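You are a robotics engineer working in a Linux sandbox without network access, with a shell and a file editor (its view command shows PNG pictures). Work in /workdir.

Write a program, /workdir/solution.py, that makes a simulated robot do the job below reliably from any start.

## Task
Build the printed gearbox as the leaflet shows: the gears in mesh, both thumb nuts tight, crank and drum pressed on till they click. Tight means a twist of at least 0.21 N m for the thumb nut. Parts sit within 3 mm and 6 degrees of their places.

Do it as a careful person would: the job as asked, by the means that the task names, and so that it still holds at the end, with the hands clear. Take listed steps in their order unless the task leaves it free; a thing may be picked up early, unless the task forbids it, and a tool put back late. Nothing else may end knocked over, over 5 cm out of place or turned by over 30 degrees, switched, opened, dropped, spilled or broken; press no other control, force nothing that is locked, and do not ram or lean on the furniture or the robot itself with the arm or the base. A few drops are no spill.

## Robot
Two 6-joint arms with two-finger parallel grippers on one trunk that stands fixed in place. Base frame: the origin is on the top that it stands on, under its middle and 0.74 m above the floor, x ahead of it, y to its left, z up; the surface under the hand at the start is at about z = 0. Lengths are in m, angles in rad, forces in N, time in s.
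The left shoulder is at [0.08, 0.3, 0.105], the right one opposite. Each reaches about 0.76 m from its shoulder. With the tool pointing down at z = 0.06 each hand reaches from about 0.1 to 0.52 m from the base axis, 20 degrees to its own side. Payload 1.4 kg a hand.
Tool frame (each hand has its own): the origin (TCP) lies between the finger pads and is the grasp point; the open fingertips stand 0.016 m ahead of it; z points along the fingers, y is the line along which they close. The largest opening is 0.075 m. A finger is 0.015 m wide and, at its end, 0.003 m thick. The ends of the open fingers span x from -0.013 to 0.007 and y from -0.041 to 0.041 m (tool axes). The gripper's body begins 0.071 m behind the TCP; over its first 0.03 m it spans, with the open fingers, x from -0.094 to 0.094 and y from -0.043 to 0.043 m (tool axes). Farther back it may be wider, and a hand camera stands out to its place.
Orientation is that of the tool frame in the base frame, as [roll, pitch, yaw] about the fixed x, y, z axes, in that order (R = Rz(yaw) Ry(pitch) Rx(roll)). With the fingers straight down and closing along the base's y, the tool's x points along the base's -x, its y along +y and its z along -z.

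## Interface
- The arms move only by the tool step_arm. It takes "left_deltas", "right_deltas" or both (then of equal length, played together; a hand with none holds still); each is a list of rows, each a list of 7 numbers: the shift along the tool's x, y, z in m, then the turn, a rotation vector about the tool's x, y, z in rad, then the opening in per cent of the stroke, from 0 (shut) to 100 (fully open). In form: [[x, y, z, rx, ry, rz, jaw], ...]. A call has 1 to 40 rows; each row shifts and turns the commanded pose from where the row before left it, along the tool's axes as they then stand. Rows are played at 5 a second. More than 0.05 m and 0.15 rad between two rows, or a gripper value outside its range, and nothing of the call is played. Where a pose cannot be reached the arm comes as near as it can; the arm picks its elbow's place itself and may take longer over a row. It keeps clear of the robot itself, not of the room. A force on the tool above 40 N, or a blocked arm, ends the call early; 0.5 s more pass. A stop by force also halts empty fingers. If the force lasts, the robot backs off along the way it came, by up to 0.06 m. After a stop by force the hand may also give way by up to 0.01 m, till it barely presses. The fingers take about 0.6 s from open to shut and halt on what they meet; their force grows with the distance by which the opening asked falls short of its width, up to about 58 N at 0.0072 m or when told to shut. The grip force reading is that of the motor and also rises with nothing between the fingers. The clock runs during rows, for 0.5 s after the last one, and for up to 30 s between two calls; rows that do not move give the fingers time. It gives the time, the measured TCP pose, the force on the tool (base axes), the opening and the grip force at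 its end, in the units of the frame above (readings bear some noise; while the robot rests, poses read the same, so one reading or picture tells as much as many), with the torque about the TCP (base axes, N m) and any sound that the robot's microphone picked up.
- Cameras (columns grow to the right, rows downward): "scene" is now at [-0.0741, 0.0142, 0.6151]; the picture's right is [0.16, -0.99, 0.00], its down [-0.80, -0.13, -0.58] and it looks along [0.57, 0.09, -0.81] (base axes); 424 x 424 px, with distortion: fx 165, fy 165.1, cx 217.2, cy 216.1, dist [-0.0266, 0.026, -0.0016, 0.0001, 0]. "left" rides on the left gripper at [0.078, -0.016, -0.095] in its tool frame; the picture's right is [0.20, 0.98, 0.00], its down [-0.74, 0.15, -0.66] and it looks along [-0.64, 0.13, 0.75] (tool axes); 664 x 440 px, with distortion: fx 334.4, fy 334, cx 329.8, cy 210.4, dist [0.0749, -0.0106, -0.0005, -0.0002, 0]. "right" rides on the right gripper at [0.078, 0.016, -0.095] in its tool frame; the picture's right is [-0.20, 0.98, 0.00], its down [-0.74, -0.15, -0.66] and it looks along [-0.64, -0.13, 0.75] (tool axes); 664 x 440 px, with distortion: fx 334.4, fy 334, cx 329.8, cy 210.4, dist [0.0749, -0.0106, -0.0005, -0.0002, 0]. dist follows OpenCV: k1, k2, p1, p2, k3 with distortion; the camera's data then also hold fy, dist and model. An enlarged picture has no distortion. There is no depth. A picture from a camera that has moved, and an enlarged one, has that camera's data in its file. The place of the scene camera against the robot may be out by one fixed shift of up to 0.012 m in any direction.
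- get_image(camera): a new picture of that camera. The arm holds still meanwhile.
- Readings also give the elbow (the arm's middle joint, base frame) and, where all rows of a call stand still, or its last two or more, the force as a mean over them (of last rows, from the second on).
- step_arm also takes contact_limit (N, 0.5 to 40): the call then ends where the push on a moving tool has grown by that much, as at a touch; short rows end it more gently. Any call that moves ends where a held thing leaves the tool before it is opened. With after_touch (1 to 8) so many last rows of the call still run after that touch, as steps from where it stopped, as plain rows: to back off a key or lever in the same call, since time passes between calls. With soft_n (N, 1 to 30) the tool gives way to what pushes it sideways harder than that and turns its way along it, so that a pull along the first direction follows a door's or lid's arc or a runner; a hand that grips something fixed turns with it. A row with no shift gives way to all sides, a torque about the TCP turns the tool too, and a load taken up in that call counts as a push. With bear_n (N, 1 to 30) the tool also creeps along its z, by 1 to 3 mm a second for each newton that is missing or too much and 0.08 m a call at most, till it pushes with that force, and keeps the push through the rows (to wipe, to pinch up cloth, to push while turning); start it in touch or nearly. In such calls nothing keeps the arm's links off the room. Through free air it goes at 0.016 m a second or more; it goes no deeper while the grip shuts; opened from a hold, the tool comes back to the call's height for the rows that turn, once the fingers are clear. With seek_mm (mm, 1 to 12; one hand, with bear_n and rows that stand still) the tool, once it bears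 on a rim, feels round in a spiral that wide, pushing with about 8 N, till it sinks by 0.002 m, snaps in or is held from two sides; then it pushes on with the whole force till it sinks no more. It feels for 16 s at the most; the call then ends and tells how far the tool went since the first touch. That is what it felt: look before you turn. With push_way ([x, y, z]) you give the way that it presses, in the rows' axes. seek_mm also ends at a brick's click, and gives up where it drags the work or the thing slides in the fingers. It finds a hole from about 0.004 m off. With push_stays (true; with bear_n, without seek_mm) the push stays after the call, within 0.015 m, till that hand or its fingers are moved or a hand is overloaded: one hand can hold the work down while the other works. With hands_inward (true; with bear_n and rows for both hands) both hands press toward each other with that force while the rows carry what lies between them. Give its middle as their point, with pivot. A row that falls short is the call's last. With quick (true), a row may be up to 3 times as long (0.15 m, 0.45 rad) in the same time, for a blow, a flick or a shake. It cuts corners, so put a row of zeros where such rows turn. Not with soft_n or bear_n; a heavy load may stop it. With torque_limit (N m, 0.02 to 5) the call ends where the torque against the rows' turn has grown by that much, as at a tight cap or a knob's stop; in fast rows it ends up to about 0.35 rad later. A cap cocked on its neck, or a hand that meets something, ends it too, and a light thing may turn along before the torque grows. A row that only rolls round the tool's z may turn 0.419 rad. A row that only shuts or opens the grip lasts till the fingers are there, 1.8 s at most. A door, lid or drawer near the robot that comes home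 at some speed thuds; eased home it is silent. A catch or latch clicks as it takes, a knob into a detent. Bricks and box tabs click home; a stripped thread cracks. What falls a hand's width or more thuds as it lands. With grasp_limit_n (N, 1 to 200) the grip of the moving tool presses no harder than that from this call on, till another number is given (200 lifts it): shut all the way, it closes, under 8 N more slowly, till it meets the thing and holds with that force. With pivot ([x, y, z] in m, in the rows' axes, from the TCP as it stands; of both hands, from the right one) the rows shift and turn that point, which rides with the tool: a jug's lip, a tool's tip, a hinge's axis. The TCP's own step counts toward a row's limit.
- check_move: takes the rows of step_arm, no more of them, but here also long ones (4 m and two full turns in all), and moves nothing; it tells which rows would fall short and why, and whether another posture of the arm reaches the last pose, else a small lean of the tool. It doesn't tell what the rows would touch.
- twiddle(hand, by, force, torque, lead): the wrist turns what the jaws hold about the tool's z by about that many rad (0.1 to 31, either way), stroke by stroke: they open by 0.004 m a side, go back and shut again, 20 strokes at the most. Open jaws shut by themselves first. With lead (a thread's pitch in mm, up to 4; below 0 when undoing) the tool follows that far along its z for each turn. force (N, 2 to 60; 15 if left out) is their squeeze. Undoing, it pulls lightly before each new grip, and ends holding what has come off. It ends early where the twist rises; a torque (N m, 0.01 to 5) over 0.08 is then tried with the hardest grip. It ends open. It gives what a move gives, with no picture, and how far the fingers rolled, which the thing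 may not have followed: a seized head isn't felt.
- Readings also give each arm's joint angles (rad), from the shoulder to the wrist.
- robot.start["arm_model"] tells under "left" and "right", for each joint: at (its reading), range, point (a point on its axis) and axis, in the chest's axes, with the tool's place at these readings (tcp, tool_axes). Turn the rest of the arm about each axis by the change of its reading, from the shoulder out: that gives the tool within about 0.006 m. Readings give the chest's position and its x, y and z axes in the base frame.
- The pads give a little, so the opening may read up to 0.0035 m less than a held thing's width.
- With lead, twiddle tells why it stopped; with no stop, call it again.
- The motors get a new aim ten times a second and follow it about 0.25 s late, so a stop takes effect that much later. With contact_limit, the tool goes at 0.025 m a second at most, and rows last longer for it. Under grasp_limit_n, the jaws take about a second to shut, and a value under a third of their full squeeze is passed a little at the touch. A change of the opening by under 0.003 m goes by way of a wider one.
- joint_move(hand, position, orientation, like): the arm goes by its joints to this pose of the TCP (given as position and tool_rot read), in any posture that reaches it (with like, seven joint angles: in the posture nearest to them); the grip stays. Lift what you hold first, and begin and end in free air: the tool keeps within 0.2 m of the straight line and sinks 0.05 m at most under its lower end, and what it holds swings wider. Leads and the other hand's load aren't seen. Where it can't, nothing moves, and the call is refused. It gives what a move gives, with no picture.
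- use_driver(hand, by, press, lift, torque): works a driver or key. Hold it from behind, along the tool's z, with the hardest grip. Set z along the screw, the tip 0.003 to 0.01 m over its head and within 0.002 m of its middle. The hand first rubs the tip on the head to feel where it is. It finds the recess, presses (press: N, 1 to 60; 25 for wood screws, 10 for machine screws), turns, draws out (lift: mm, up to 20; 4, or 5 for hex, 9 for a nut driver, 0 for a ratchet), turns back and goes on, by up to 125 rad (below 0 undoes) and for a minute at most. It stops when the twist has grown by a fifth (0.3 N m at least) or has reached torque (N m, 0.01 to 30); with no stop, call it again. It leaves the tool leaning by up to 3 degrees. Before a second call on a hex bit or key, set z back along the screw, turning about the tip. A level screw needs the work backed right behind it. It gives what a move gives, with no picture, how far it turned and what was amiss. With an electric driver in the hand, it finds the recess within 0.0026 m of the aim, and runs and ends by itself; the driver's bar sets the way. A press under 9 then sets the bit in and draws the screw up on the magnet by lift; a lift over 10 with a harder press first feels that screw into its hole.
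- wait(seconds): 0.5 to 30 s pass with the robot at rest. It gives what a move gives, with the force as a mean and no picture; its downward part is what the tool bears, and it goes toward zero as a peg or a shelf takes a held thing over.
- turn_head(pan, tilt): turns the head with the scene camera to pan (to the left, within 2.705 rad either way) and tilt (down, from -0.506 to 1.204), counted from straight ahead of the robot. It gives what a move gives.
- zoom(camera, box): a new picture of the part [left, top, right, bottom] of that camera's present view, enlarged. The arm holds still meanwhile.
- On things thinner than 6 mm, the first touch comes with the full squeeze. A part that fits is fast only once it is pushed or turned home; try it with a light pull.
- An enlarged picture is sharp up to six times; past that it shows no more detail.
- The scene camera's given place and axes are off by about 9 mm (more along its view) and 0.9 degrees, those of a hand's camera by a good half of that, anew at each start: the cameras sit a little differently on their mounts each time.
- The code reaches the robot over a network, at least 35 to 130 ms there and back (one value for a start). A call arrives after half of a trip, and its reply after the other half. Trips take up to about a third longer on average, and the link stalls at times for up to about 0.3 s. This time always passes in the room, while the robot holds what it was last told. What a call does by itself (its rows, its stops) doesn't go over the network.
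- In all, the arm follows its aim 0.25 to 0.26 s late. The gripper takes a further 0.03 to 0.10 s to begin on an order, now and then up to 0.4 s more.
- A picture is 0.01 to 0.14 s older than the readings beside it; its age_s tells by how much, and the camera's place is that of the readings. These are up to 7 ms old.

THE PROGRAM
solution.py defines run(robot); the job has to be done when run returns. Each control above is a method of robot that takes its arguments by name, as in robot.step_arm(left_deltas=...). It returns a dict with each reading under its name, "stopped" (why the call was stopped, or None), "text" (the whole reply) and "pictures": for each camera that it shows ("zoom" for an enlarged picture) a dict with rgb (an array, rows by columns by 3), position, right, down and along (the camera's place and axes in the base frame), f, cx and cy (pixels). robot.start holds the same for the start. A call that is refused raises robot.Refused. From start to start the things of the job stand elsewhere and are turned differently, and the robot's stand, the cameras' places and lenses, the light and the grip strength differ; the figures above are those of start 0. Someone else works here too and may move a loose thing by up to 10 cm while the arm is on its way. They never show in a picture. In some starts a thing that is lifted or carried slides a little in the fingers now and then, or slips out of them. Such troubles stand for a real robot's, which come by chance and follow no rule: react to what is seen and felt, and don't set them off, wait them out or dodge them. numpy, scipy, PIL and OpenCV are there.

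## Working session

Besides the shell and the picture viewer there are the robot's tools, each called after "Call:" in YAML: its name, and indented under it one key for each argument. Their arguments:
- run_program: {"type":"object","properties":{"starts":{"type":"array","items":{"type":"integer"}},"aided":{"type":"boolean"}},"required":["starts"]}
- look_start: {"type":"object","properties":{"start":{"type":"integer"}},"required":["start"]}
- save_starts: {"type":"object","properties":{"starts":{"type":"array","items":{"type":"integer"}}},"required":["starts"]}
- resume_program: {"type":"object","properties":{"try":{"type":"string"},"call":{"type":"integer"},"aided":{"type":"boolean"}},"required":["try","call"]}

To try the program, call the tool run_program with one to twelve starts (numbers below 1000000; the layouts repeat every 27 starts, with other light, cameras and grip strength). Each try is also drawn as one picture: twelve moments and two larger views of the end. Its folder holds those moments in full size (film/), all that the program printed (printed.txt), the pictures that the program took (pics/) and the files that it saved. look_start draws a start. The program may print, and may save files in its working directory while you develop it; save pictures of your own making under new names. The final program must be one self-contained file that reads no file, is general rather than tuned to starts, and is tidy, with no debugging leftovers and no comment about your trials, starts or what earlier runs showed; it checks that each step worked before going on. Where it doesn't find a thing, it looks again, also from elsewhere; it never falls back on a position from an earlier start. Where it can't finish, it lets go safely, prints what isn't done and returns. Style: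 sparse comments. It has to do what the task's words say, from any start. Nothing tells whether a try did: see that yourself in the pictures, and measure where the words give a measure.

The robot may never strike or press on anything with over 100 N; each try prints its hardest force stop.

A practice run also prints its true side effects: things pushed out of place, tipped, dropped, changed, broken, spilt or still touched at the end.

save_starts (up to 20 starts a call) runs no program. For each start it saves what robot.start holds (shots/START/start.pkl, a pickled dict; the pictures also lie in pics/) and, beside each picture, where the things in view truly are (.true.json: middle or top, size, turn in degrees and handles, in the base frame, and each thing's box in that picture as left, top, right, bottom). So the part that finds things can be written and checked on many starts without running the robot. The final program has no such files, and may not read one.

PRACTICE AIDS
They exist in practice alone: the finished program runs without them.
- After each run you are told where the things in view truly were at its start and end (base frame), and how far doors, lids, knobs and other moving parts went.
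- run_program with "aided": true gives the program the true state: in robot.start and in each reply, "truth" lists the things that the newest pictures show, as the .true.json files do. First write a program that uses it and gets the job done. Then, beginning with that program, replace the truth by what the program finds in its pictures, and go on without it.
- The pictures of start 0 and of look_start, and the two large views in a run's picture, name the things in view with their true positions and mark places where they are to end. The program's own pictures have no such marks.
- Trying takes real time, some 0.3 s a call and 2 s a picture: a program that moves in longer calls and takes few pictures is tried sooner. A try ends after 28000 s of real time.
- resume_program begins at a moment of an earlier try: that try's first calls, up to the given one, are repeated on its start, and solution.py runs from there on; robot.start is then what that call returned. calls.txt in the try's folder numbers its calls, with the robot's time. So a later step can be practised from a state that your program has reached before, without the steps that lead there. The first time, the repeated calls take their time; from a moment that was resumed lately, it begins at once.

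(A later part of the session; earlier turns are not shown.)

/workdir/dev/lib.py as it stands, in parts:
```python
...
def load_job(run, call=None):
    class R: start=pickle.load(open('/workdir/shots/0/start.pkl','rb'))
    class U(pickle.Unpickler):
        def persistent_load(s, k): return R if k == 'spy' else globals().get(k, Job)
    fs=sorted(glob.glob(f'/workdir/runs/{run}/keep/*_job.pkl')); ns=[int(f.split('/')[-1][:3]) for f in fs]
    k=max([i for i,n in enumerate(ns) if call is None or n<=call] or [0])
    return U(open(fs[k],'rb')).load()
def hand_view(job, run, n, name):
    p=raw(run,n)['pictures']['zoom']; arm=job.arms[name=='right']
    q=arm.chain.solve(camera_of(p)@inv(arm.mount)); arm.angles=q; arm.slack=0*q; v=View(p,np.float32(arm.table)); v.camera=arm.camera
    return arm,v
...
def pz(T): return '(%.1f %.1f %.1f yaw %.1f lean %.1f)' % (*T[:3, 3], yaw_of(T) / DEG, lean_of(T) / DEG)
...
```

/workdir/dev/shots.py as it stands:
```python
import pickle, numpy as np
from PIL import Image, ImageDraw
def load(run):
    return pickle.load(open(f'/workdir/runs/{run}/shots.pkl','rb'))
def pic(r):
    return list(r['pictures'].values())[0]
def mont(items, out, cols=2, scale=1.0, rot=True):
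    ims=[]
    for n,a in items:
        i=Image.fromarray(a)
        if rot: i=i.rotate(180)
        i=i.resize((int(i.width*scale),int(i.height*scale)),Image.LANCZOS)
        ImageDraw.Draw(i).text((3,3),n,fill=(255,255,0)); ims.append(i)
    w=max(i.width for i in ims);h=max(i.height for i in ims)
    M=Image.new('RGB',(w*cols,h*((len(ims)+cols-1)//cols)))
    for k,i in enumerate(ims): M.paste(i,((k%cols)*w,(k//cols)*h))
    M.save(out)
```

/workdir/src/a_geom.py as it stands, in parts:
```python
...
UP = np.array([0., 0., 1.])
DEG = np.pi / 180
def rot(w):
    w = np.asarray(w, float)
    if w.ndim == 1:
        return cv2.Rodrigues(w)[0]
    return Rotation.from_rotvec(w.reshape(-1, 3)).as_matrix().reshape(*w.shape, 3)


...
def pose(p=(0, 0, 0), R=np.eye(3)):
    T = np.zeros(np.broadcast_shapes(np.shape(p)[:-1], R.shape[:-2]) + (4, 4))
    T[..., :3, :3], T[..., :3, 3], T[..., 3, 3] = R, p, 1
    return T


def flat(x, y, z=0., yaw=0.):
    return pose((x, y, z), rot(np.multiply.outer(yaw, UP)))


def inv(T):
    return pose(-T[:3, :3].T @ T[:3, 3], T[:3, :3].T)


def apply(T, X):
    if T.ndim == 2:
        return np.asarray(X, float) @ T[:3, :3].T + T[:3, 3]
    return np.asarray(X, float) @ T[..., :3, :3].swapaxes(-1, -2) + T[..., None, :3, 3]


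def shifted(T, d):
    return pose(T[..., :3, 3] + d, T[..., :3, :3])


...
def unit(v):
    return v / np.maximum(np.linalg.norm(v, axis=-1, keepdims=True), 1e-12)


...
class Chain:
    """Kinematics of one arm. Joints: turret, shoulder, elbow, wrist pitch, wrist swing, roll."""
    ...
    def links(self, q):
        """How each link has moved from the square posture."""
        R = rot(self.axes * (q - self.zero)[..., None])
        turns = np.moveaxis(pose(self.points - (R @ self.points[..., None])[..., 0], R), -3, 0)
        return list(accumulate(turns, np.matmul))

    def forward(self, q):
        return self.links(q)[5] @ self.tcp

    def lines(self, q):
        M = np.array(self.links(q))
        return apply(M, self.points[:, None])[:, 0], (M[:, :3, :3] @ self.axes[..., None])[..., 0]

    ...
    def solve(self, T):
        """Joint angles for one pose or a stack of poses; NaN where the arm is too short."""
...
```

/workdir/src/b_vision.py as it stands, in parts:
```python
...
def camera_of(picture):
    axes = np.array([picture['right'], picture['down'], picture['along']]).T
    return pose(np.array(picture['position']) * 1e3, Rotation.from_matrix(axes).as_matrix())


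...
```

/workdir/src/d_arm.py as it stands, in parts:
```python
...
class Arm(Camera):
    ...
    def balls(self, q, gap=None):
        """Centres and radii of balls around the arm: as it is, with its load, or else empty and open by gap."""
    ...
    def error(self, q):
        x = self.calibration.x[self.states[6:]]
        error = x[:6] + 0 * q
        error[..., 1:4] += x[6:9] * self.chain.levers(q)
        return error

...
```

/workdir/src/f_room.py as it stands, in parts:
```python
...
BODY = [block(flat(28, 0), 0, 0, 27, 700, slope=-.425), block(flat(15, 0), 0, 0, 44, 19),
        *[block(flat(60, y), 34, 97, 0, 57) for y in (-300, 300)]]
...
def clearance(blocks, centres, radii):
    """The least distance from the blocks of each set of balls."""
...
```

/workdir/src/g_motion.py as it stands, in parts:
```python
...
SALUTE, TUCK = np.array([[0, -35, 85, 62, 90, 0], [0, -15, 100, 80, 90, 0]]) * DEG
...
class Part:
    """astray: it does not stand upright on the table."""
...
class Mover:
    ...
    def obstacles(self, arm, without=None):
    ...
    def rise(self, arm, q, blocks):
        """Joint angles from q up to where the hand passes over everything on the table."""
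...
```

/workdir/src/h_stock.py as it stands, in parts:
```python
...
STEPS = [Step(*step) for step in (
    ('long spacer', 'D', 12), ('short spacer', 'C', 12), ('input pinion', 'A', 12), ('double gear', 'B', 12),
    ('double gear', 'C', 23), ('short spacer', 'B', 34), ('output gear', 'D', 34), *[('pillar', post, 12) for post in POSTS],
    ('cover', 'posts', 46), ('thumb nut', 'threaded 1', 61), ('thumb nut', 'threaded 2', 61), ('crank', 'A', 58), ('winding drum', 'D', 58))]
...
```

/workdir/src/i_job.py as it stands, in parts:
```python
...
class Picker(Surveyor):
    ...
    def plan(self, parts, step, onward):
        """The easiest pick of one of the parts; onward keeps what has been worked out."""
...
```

View /workdir/runs/035_start4/film/09_287s.png

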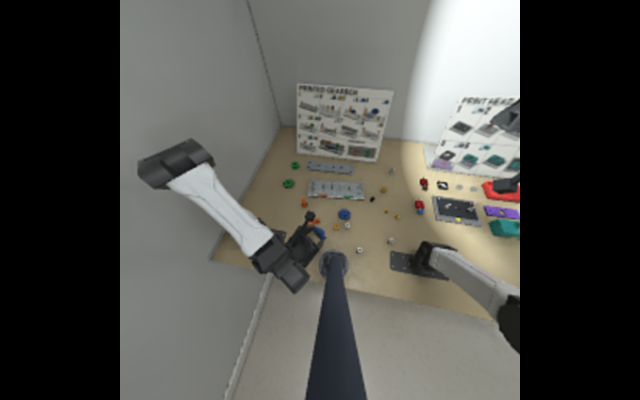

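```bash
cd /workdir/dev && cat > t18.py <<'E'
from lib import *
job=load_job('035_start4',188)
arm,v=hand_view(job,'035_start4',156,'left')
st=pickle.load(open('/workdir/shots/4/start.pkl','rb')); p=st['pictures']['scene']
cam=camera_of(p)@job.head.slip
im=cv2.imread('/workdir/runs/035_start4/film/09_287s.png')[:,120:520,::-1].copy(); S=3
im=cv2.resize(im,None,fx=S,fy=S,interpolation=cv2.INTER_CUBIC)
K=np.array([[p['f'],0,p['cx']],[0,p['fy'],p['cy']],[0,0,1]])
def px(X): return (cv2.projectPoints(apply(inv(cam),X).reshape(-1,1,3),np.zeros(3),np.zeros(3),K,np.array(p['dist'],float))[0][:,0]+.5)*400/424*S
c,r=arm.balls(arm.q,55)
print('q',arm.q/DEG,pz(arm.T))
for C,R in zip(c[-40:],r[-40:]):
    d=unit(C-cam[:3,3]); a=unit(np.cross(d,UP)); b=np.cross(d,a); t=np.arange(40)*2*np.pi/40
    P=px(C+R*(np.outer(np.cos(t),a)+np.outer(np.sin(t),b))); cv2.polylines(im,[P.astype(np.int32)],True,(0,255,0),1)
w=job.room.walls[0]; 
P=px(np.array([apply(flat(w[0],w[1],0,w[2]),(x,-500,0)) for x in range(-160,760,20)])); cv2.polylines(im,[P.astype(np.int32)],False,(255,0,0),1)
cv2.imwrite('/workdir/pics/a.png',im[350:950,0:750,::-1])
for dz in (0,-13,-27):
    q=arm.chain.solve(shifted(arm.T,UP*dz)); c,r=arm.balls(q,55)
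    d=np.array([[clearance([b],c[i:i+1],r[i:i+1]) for b in job.room.walls[:1]+BODY] for i in range(len(r))]); print(dz,d.min(0),d.argmin(0)-len(r), c[-13])
job=load_job('035_start4',188)
for a in job.arms: a.angles=SALUTE-a.error(SALUTE); a.held=None
job.loose=[q for q in job.loose if not (q.kind=='double gear' and q.T[0,3]>150 and q.T[1,3]>100)]
part=Part('double gear',pose((64.2,52,23.5),rot(UP*1.36)@rot((np.pi,0,0))),astray=True); job.loose.append(part)
pl=job.plan([part],STEPS[3],{}); arm=pl.arm; print(pl.cost,pl.tilt/DEG)
for T in [*pl.way,arm.chain.forward(job.rise(arm,arm.chain.solve(pl.way[-1]),job.obstacles(arm))[-1])]:
    q=arm.chain.solve(T); c,r=arm.balls(q,66)
    d=np.array([[clearance([b],c[i:i+1],r[i:i+1]) for b in job.room.walls[:1]+BODY] for i in range(len(r))]); print(q/DEG,d.min(0),d.argmin(0)-len(r),c[-13])
E
python3 t18.py
```

```text
q [118.96 -16.64 150.04  40.75 131.81 -99.75] (94.1 66.1 65.7 yaw -36.8 lean 137.9)
0 [45.68 31.07 40.57 46.   16.88] [ -14  -50 -150  -19  -40] [ 70.23 318.8  394.19]
-13 [46.   28.43 29.92 46.   15.29] [ -19  -50 -150  -19  -40] [ 64.29 308.05 394.29]
-27 [46.   26.02 21.41 46.   15.29] [ -19  -50 -150  -19  -40] [ 57.01 294.9  394.  ]
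28.166884836036004 37.0
[ 75.46 -16.1  145.37  28.17  59.86 -50.39] [43.57 37.58 26.03 46.   38.98] [ -14 -244 -231  -19  -22] [ 54.41 320.93 397.3 ]
[ 73.39 -18.33 143.89  33.01  59.09 -52.62] [34.76 46.   34.28 46.   38.85] [ -14  -19 -243  -19  -22] [ 50.12 332.58 396.23]
[ 69.01 -21.76 140.35  42.52  57.58 -57.45] [22.59 46.   46.   46.   46.  ] [-14 -19 -19 -19 -19] [ 40.49 350.42 394.03]
[ 69.   -23.44 133.24  51.3   57.57 -57.46] [15.97 46.   46.   46.   46.  ] [-14 -19 -19 -19 -19] [ 35.42 363.61 394.2 ]
```

View /workdir/pics/a.png

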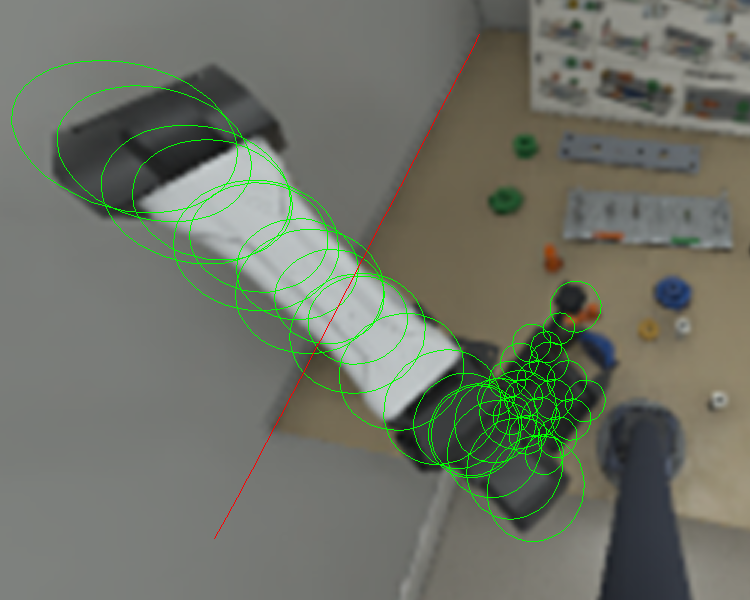

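```bash
cd /workdir/dev && cat > t19.py <<'E'
from lib import *
ims=[]
def draw(im,cam,p,arm,q,S,k):
    K=np.array([[p['f'],0,p['cx']],[0,p.get('fy',p['f']),p['cy']],[0,0,1]])
    def px(X): return (cv2.projectPoints(apply(inv(cam),X).reshape(-1,1,3),np.zeros(3),np.zeros(3),K,np.array(p.get('dist',np.zeros(5)),float))[0][:,0]+.5)*k*S
    pts,axes=arm.chain.lines(q); im=cv2.resize((255*(im/255.)**.6).astype(np.uint8),None,fx=S,fy=S,interpolation=cv2.INTER_CUBIC)
    c,ax=pts[2],axes[2]; a=unit(np.cross(ax,UP)); b=np.cross(ax,a); t=np.arange(40)*2*np.pi/40
    for s,col in ((-50,(255,0,0)),(50,(0,255,0))):
        P=px(c+s*ax+35*(np.outer(np.cos(t),a)+np.outer(np.sin(t),b))); cv2.polylines(im,[P.astype(np.int32)],True,col,1)
    M=arm.chain.links(q)[2]; e=arm.chain.points[2]
    for dz,dx in ((60,0),(60,60)):
        cv2.polylines(im,[px(apply(M,np.array([e+(dx,-50,dz),e+(dx,50,dz)]))).astype(np.int32)],False,(255,255,0),1)
    P=px(c[None])[0]; return cv2.getRectSubPix(im,(400,400),tuple(map(float,P))), ax
job=load_job('035_start4',188)
arm,v=hand_view(job,'035_start4',156,'left')
st=pickle.load(open('/workdir/shots/4/start.pkl','rb')); p=st['pictures']['scene']; cam=camera_of(p)@job.head.slip
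im=cv2.imread('/workdir/runs/035_start4/film/09_287s.png')[:,120:520,::-1].copy()
o,ax=draw(im,cam,p,arm,arm.q,4,400/424); ims.append(('287',o))
for arm in job.arms:
    q=np.array(st[arm.name+'_joint angles'])[Chain.USED]; o,ax=draw(p['rgb'],cam,p,arm,q+arm.error(q),4,1); ims.append((arm.name+' start',o)); print(ax)
q=np.array(job.arms[0].angles)
arm,v=hand_view(job,'035_start4',198,'left'); im=cv2.imread('/workdir/runs/035_start4/film/11_397s.png')[:,120:520,::-1].copy()
o,ax=draw(im,cam,p,arm,arm.q,4,400/424); ims.append(('397',o))
mont(ims,'/workdir/pics/a.png',4,.9)
E
python3 t19.py
```

```text
[ 0.02  1.   -0.  ]
[ 0.03  1.   -0.  ]
```

View /workdir/pics/a.png

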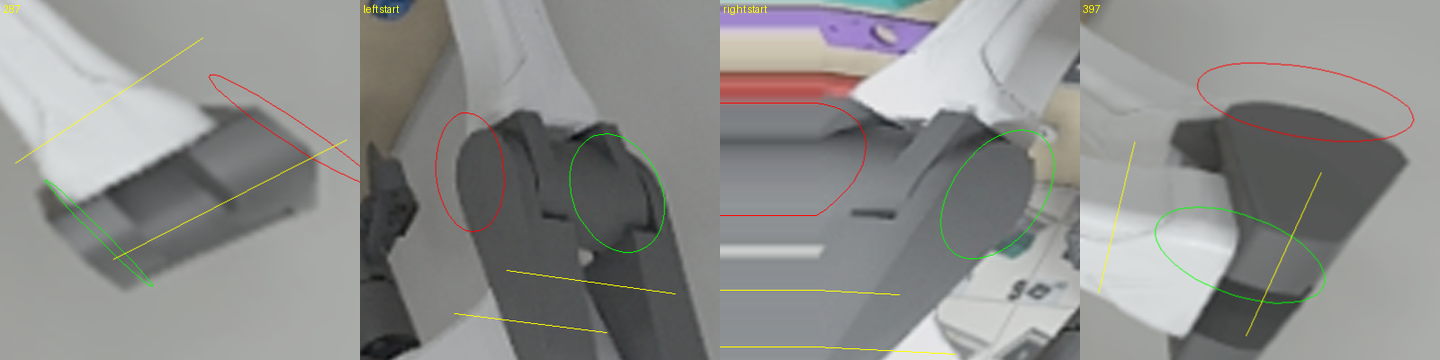

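```bash
cd /workdir && wc -l src/* && ls dev runs | head -120
```

```text
   159 src/a_geom.py
   293 src/b_vision.py
    82 src/c_parts.py
   305 src/d_arm.py
   160 src/e_find.py
    96 src/f_room.py
   210 src/g_motion.py
   276 src/h_stock.py
   163 src/i_job.py
   252 src/j_build.py
  1996 total
dev:
colstat.py
e1.py
e2.py
e3.py
e4.py
ed.py
grid.py
kin.py
lg.sh
lib.py
m_arm.pkl
m_arm.py
m_arm2.py
m_base.pkl
m_base.py
m_base2.py
m_bundle.py
m_finger.py
m_k.py
m_parts.py
ov.sh
pmodels.py
shots.py
sn.py
src_034
st_ins.py
st_ins2.py
t1.py
t10.py
t11.py
t12.py
t13.py
t14.py
t15.py
t16.py
t17.py
t18.py
t19.py
t2.py
t3.py
t4.py
t5.py
t6.py
t7.py
t8.py
t9.py
v1.py
v2.py
v3.py
vis0.py
x1.py
x10.py
x11.py
x12.py
x13.py
x14.py
x15.py
x16.py
x17.py
x18.py
x2.py
x3.py
x4.py
x5.py
x6.py
x7.py
x8.py
x9.py
xlib.py
xlib2.py
z_dev.py

runs:
001_start0
003_start0
005_start0
006_start0
007_start1
007_start6
007_start8
008_start12
008_start13
008_start16
008_start3
009_start7
010_start1
010_start8
011_start0
011_start1
011_start13
011_start16
011_start2
011_start3
011_start4
011_start5
012_start0
013_start0
014_start0
015_start0
016_start0
017_start0
017_start4
018_start1
019_start0
019_start4
020_start1
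021_start0
021_start4
021_start7
022_start0
023_start0
024_start7
025_start7
026_start7
027_start7
028_start7
029_start7
030_start0
030_start1
```

```bash
cd /workdir && cat src/a_geom.py src/c_parts.py src/f_room.py
```

```text
"""Builds the printed gearbox. Lengths are in mm, poses are 4 x 4 matrices."""
import re
from collections import namedtuple
from contextlib import contextmanager, suppress
from copy import copy
from itertools import accumulate, product

import cv2
import numpy as np
from scipy.linalg import eigh
from scipy.spatial import ConvexHull
from scipy.spatial.transform import Rotation

UP = np.array([0., 0., 1.])
DEG = np.pi / 180


def rot(w):
    w = np.asarray(w, float)
    if w.ndim == 1:
        return cv2.Rodrigues(w)[0]
    return Rotation.from_rotvec(w.reshape(-1, 3)).as_matrix().reshape(*w.shape, 3)


def rotvec(R):
    return Rotation.from_matrix(R).as_rotvec()


def pose(p=(0, 0, 0), R=np.eye(3)):
    T = np.zeros(np.broadcast_shapes(np.shape(p)[:-1], R.shape[:-2]) + (4, 4))
    T[..., :3, :3], T[..., :3, 3], T[..., 3, 3] = R, p, 1
    return T


def flat(x, y, z=0., yaw=0.):
    return pose((x, y, z), rot(np.multiply.outer(yaw, UP)))


def inv(T):
    return pose(-T[:3, :3].T @ T[:3, 3], T[:3, :3].T)


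def apply(T, X):
    if T.ndim == 2:
        return np.asarray(X, float) @ T[:3, :3].T + T[:3, 3]
    return np.asarray(X, float) @ T[..., :3, :3].swapaxes(-1, -2) + T[..., None, :3, 3]


def shifted(T, d):
    return pose(T[..., :3, 3] + d, T[..., :3, :3])


def spun(T, centre, angle):
    """T turned clockwise, as seen from above, about the upright through centre."""
    return flat(*centre, -np.asarray(angle)) @ pose(-centre) @ T


def twist(T):
    return np.r_[rotvec(T[:3, :3]), T[:3, 3]]


def untwist(x):
    return pose(x[3:], rot(x[:3]))


def adjoint(T):
    R = T[:3, :3]
    return np.block([[R, 0 * R], [np.cross(T[:3, 3], R.T).T, R]])


def between(A, B, count):
    """Poses on the straight way from A to B, both included."""
    k = np.linspace(0, 1, count)[:, None]
    return pose(A[:3, 3] + k * (B[:3, 3] - A[:3, 3]), A[:3, :3] @ rot(k * rotvec(A[:3, :3].T @ B[:3, :3])))


def unit(v):
    return v / np.maximum(np.linalg.norm(v, axis=-1, keepdims=True), 1e-12)


def wrap(a, period=2 * np.pi):
    return (a + period / 2) % period - period / 2


def yaw_of(T):
    return np.arctan2(T[1, 0], T[0, 0])


def lean_of(T):
    return np.arccos(np.clip(T[2, 2], -1, 1))


def tool_down(yaw, tilt=0.):
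    """Fingers down, the camera looking toward yaw; a positive tilt points the fingers that way too."""
    return rot(UP * yaw) @ rot((0, -tilt, 0)) @ np.diag([-1., 1., -1.])


class Chain:
    """Kinematics of one arm. Joints: turret, shoulder, elbow, wrist pitch, wrist swing, roll."""
    USED = [0, 1, 3, 4, 5, 6]
    SQUARE = np.array([0, 0, 1, 1, 1, 0]) * np.pi / 2

    def __init__(self, model, chest):
        at, self.limits, point, axis = (np.array(model[k], float)[self.USED] for k in ('at', 'range', 'point', 'axis'))
        self.limits[2, 0] = .4
        self.zero, self.points, self.axes = at, point * 1e3 + chest, unit(axis)
        self.tcp = pose(np.array(model['tcp']) * 1e3 + chest, Rotation.from_matrix(np.array(model['tool_axes']).T).as_matrix())
        self.tcp, (self.points, self.axes) = self.forward(self.SQUARE), self.lines(self.SQUARE)
        self.zero, self.sense = self.SQUARE, np.sign(self.axes[0, 2])
        foot, shoulder, elbow, pitch, hinge, roll = self.points
        self.foot = foot[:2]
        self.shoulder = np.array([shoulder[0] - foot[0], shoulder[2]])
        self.upper, self.fore = elbow[2] - shoulder[2], (pitch - elbow)[[0, 2]]
        self.drop = pitch[2] - hinge[2]
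        self.wrist = apply(inv(self.tcp), (roll[0], roll[1], hinge[2]))

    def links(self, q):
        """How each link has moved from the square posture."""
        R = rot(self.axes * (q - self.zero)[..., None])
        turns = np.moveaxis(pose(self.points - (R @ self.points[..., None])[..., 0], R), -3, 0)
        return list(accumulate(turns, np.matmul))

    def forward(self, q):
        return self.links(q)[5] @ self.tcp

    def lines(self, q):
        M = np.array(self.links(q))
        return apply(M, self.points[:, None])[:, 0], (M[:, :3, :3] @ self.axes[..., None])[..., 0]

    def levers(self, q):
        """How much farther out than usual the weight hangs from shoulder, elbow and wrist."""
        slope = q[..., 1] + q[..., 2] - np.pi / 2
        hand = 150 * np.cos(slope + q[..., 3])
        fore = self.fore[0] * np.cos(slope) + self.fore[1] * np.sin(slope) + .6 * hand
        return np.stack([self.upper * np.sin(q[..., 1]) + fore - 350, fore - 250, hand], -1) / 300

    def solve(self, T):
        """Joint angles for one pose or a stack of poses; NaN where the arm is too short."""
        R = T[..., :3, :3]
        w = T[..., :3, 3] + R @ self.wrist
        bearing = np.arctan2(w[..., 1] - self.foot[1], w[..., 0] - self.foot[0])
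        c, s = np.cos(bearing), np.sin(bearing)
        out, side = np.stack([c, s, 0 * c], -1), np.stack([-s, c, 0 * c], -1)
        z = R[..., 2]
        tilt = np.arctan2((z * out).sum(-1), -z[..., 2])
        r = np.hypot(w[..., 0] - self.foot[0], w[..., 1] - self.foot[1]) - self.drop * np.sin(tilt) - self.shoulder[0]
        h = w[..., 2] + self.drop * np.cos(tilt) - self.shoulder[1]
        a, b, d = self.upper, np.hypot(*self.fore), np.hypot(r, h)
        with np.errstate(invalid='ignore'):
            q1 = np.arctan2(r, h) - np.arccos((a * a + d * d - b * b) / (2 * a * d))
            q2 = np.arccos((d * d - a * a - b * b) / (2 * a * b)) + np.arctan2(self.fore[1], self.fore[0])
        hinge = out * np.cos(tilt)[..., None] + UP * np.sin(tilt)[..., None]
        q4 = np.pi / 2 - self.sense * np.arcsin(np.clip((z * side).sum(-1), -1, 1))
        q5 = self.sense * np.arctan2((hinge * R[..., 1]).sum(-1), -(hinge * R[..., 0]).sum(-1))
        return np.stack([self.sense * bearing, q1, q2, np.pi - tilt - q1 - q2, q4, q5], -1)

    def margin(self, q):
        """Distance to the nearest joint limit; negative where the pose is out of reach."""
        return np.nan_to_num(np.minimum(q - self.limits[:, 0], self.limits[:, 1] - q).min(-1), nan=-1.)


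def circle(r, z, x=0., y=0., n=40):
    a = np.arange(n) * 2 * np.pi / n
    return np.c_[x + r * np.cos(a), y + r * np.sin(a), np.full(n, z)]


def rod(r, z0, z1, c0=0., c1=0., x=0., y=0., n=40):
    """A cylinder with the chamfers c0 and c1."""
    return np.vstack([circle(a, z, x, y, n) for a, z in ((r - c0, z0), (r, z0 + c0), (r, z1 - c1), (r - c1, z1))])


def box(xs, ys, zs):
    return np.array([(x, y, z) for x in xs for y in ys for z in zs], float)


def slab(x, y, z, c0=.5, c1=.5):
    return np.vstack([box((c - x, x - c), (c - y, y - c), [h]) for c, h in ((c0, 0), (0, c0), (0, z - c1), (c1, z))])


def teeth(count, sections, z, phase=0.):
    """Sections of a tooth: radius, half width, half height."""
    one = np.vstack([box([r], (-w, w), (z - h, z + h)) for r, w, h in sections])
    return [apply(flat(0, 0, 0, phase + k * 2 * np.pi / count), one) for k in range(count)]


def wheel(z):
    return [rod(21.8, z, z + 10, .3, .3)] + teeth(20, [(21.3, 2.1, 3.3), (24.4, 1.8, 3.4), (27.4, .6, 3.5), (21.3, .3, 5), (25, .3, 4.4)], z + 5)


def pinion(z, phase=0.):
    return teeth(10, [(9, 1.3, 4.4), (12.3, 1.7, 4.1), (14.85, .5, 4.2), (9, .3, 5), (12.6, .3, 4.8)], z + 5, phase)


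def solid(colour, hulls, holes=()):
    return Shape([(v, colour, False) for v in hulls], [(h, None) for h in holes])


PINS = dict(zip('ABCD', [(38.1 * (k - 1.5), 0.) for k in range(4)]))
POSTS = {'threaded 1': (-105.15, -17.), 'plain 1': (-105.15, 17.), 'plain 2': (105.15, -17.), 'threaded 2': (105.15, 17.)}
SPOTS = {**PINS, **POSTS}
TOPS = {'A': 42, 'B': 54, 'C': 54, 'D': 42, 'threaded 1': 66, 'threaded 2': 66, 'plain 1': 54, 'plain 2': 54}
LABELS = [(np.array([(x0, -43, 12), (x0 + 44, -43, 12), (x0 + 44, -32, 12), (x0, -32, 12)]), c)
          for x0, c in ((-79.15, 'orange'), (35.15, 'green'))]
BASE_LINES = LABELS + [(box((-124.8, 124.8), (-44.8, 44.8), [11.85])[[0, 2, 3, 1]], None)]

SHAPES = {
    'base': Shape([(slab(125, 45, 12, 1.7), 'grey', False)] + [(rod(4, 11, TOPS[k], 0, 1, *SPOTS[k], 24), None, False) for k in SPOTS], BASE_LINES),
    'cover': Shape([(slab(118, 28, 8), 'grey', True)], [(circle(8.6 if k in 'AD' else 4.6, 8, *SPOTS[k]), None) for k in SPOTS]),
    'pillar': solid('white', [rod(8, 0, 34, .5, .5)], [circle(4.75, 34)]),
    'long spacer': solid('black', [rod(8, 0, 22, .5, .5)], [circle(4.6, 22)]),
    'short spacer': solid('yellow', [rod(8, 0, 11, .5, .5)], [circle(4.75, 11)]),
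    'thumb nut': solid('brass', [rod(13.25, 4.7, 14), rod(8, 0, 8)] + teeth(18, [(13.05, 1.7, 4.65), (14, .6, 4.65)], 9.35), [circle(4.35, 14)]),
    'winding drum': solid('green', [rod(20, 0, 3, .5, .5), rod(20, 15, 18, .5, .5), rod(14, 1, 17)], [circle(5.2, 18)]),
    'crank': solid('orange', [rod(11, 0, 11.7, .6, .6), rod(7.4, 0, 7.7, .5, .5, 27.7), box((8, 27.7), (-6.8, 6.8), (.3, 7.4)),
                              np.vstack([circle(r, z, 27.7) for r, z in ((5.8, 7), (7, 27.1), (5, 30))])], [circle(5.1, 11.7)]),
    'input pinion': solid('orange', [rod(9.45, 0, 10, .3, .3), rod(8, 9, 44.5, 0, .5), rod(4.8, 40, 56, 0, 1.3)] + pinion(0)),
    'output gear': solid('green', wheel(0) + [rod(8, 9, 22.2, 0, .6), rod(4.8, 20, 34, 0, 1.3)]),
    'double gear': solid('blue', wheel(0) + [rod(9.45, 9, 22, 0, .4)] + pinion(11.2, 9 * DEG), [circle(4.3, 22)]),
}
PLAIN = {kind: Shape([(v, None, creases) for v, _, creases in shape.solids], shape.outlines) for kind, shape in SHAPES.items()}


def fingers(gap):
    tip = np.vstack([box((-2.9, 7), (.45, 2.2), [16]), box((-33.2, 7.7), (.75, 9.65), [-25])])
    root = np.vstack([box((-14.5, 7.2), (.75, .9), [2]), box((-58.3, 8.3), (2.65, 24.1), (-55.2, -75))])
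    return [(v + (0, gap / 2, 0)) * (1, side, 1) for v in (tip, root) for side in (1, -1)]


PALM = box((-95, 12), (-56, 56), (-68, -90))


def hand_balls(gap, eye):
    """Balls (x, y, z, radius) over the fingers and around the gripper's body and its camera."""
    balls = []
    for z, back, thick, r in ((16, -5, 2.5, 0), (11, -9, 3.5, 0), (5, -14, 4.5, 0), (-2, -20, 6, 0), (-10, -27, 7.5, .5),
                              (-19, -36, 10, 1), (-29, -46, 13.5, 2), (-41, -60, 19, 4), (-55, -76, 24, 6)):
        xs = np.linspace(back, 7.5, min(int((7.5 - back) / 7) + 2, 7))
        balls += [(x, side * (gap / 2 + y), z, r) for x in xs for y in (.5, thick) for side in (1, -1)]
    balls += [(x, y, -78, 20) for x in (-84, -56, -28, 0) for y in (-42, -14, 14, 42)]
    balls += [(-44, 0, -108, 38), (-44, 0, -140, 38), (*eye, 24), (50, eye[1], -100, 15), (25, eye[1], -100, 15)]
    return np.array(balls)


# Upright cylinders around each part: offset along its x, radius, height.
COLUMNS = {'pillar': [(0, 8, 34)], 'long spacer': [(0, 8, 22)], 'short spacer': [(0, 8, 11)], 'thumb nut': [(0, 14, 14)],
           'winding drum': [(0, 20, 18)], 'crank': [(0, 11, 12), (16, 7, 8), (28, 7, 30)],
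           'input pinion': [(0, 15, 10), (0, 8, 44.5), (0, 4.8, 56)], 'double gear': [(0, 27.4, 10), (0, 15, 22)],
           'output gear': [(0, 27.4, 10), (0, 8, 22.2), (0, 4.8, 34)]}


def block(T, half_x, half_y, radius, top, bottom=-1e3, slope=0.):
    """An obstacle: a rounded box that may lean toward its x."""
    return (*T[:2, 3], yaw_of(T), half_x, half_y, radius, top, bottom, slope)


# The camera mast and the arms' feet, with the room that the robot keeps from them.
BODY = [block(flat(28, 0), 0, 0, 27, 700, slope=-.425), block(flat(15, 0), 0, 0, 44, 19),
        *[block(flat(60, y), 34, 97, 0, 57) for y in (-300, 300)]]


def blocks_of(kind, T, margin=0.):
    if kind == 'base':
        return [block(T, 125, 45, margin, 12)] + [block(T @ flat(*SPOTS[k]), 0, 0, 4 + margin, TOPS[k]) for k in SPOTS]
    if kind == 'cover':
        return [block(T, 118, 28, margin, T[2, 3] + 8)]
    if lean_of(T) > 7 * DEG:
        return [block(pose(middle_of(kind, T)), 0, 0, SHAPES[kind].radius + margin, apply(T, SHAPES[kind].vertices)[:, 2].max())]
    return [block(T @ flat(x, 0), 0, 0, r + margin, T[2, 3] + top) for x, r, top in COLUMNS[kind]]


def clearance(blocks, centres, radii):
    """The least distance from the blocks of each set of balls."""
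    blocks, flock = np.array(blocks, np.float32), centres.reshape(-1, 3)
    low, high = flock.min(0), flock.max(0)
    apart = np.linalg.norm(blocks[:, :2] - np.clip(blocks[:, :2], low[:2], high[:2]), axis=1) - blocks[:, 3:6].sum(1)
    x, y, yaw, half_x, half_y, radius, top, bottom, slope = blocks[(apart < 90) & (blocks[:, 6] > low[2] - 90)].T
    X, Y, Z = np.moveaxis(centres.astype(np.float32), -1, 0)[..., None]
    u, v = (X - x) * np.cos(yaw) + (Y - y) * np.sin(yaw) - slope * Z, (Y - y) * np.cos(yaw) - (X - x) * np.sin(yaw)
    side = np.hypot(np.maximum(np.abs(u) - half_x, 0), np.maximum(np.abs(v) - half_y, 0)) - radius
    above = np.maximum(Z - top, bottom - Z)
    distance = np.where((side > 0) & (above > 0), np.hypot(side, above), np.maximum(side, above))
    return (distance.min(-1, initial=90) - radii).min(-1)


def edge_line(along, out):
    """The line out = a + b * along that most of the points lie on, and which of them do."""
    slopes = np.linspace(-.2, .2, 81)
    offsets = out - slopes[:, None] * along
    votes = (np.abs(offsets[:, :, None] - offsets[:, None]) < 4).sum(2) - 20 * np.abs(slopes)[:, None]
    k, i = np.unravel_index(votes.argmax(), votes.shape)
    on = np.abs(offsets[k] - offsets[k, i]) < 7
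    return np.median(offsets[k, on]), slopes[k], on


class Room:
    """The table as the scene camera shows it, the walls, and the leaflet that leans at the back."""
    CELL, CORNER = 4., np.array([-160., -520.])

    def __init__(self, views):
        xs, ys = (self.CORNER[k] + self.CELL * np.arange(n) for k, n in enumerate((280, 340)))
        grid = np.stack([*np.meshgrid(xs, ys, indexing='ij'), np.zeros((len(xs), len(ys)))], -1)
        bare, self.seen = np.zeros((2, *grid.shape[:2]), bool)
        for view in sorted(views, key=lambda v: v.f):
            P = view.pixel(grid)
            bare = np.where(view.usable(P), sample(view.colour('table'), P) > .5, bare)
            self.seen |= view.usable(P)
        bare = cv2.morphologyEx(bare.astype(np.uint8), cv2.MORPH_OPEN, np.ones((3, 3)))
        labels = cv2.connectedComponents(bare, connectivity=4)[1]
        sizes = np.bincount(labels.ravel(), bare.ravel())
        self.bare = (sizes > .15 * sizes.max())[labels]
        self.space = cv2.distanceTransform(self.bare.astype(np.uint8), cv2.DIST_L2, 3) * self.CELL

        rows = (xs > 100) & self.bare.any(1)
        a, b, _ = edge_line(xs[rows], np.where(self.bare, ys, -1e3).max(1)[rows] + self.CELL / 2)
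        self.walls = [block(flat(0, a, 0, np.arctan(b)) @ flat(0, 500), 2e3, 500, 5, 2e3)]
        columns = (ys > -330) & (ys < a + b * 500 - 15) & self.bare.any(0)
        ys, depth = ys[columns], np.where(self.bare.T, xs, -1e3).max(1)[columns] + self.CELL / 2
        far = depth > np.percentile(depth, 92) - 40
        a, b, _ = edge_line(ys[far], depth[far])
        self.walls.append(block(flat(a, 0, 0, -np.arctan(b)) @ flat(500, 0), 500, 2e3, 5, 2e3))
        near = depth < a + b * ys - 40
        if near.sum() > 25:
            a, b, on = edge_line(ys[near], depth[near])
            foot = max(np.split(ys[near][on], np.nonzero(np.diff(ys[near][on]) > 80)[0] + 1), key=len)
            self.walls.append(block(flat(a, 0, 0, -np.arctan(b)) @ flat(100, foot[0] + 215), 100, 225, 5, 280, slope=.42))

    def allowed(self, points):
        """Which of the points lie where a part could."""
        inside = clearance(self.walls, points[:, None] * (1, 1, 0), 0) > 0 if len(points) else True
        return inside & (points[:, 0] > -110) & (points[:, 1] > -380) & (np.hypot(points[:, 0] - 20, points[:, 1]) > 45)

    def cells(self, space=0.):
        """Points all over the table that had this much bare room around them, and which were in sight."""
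        index = np.argwhere(self.space[::5, ::5] >= space) * 5
        points = np.c_[self.CORNER + index * self.CELL, np.zeros(len(index))]
        keep = self.allowed(points)
        return points[keep], self.seen[tuple(index[keep].T)]
```

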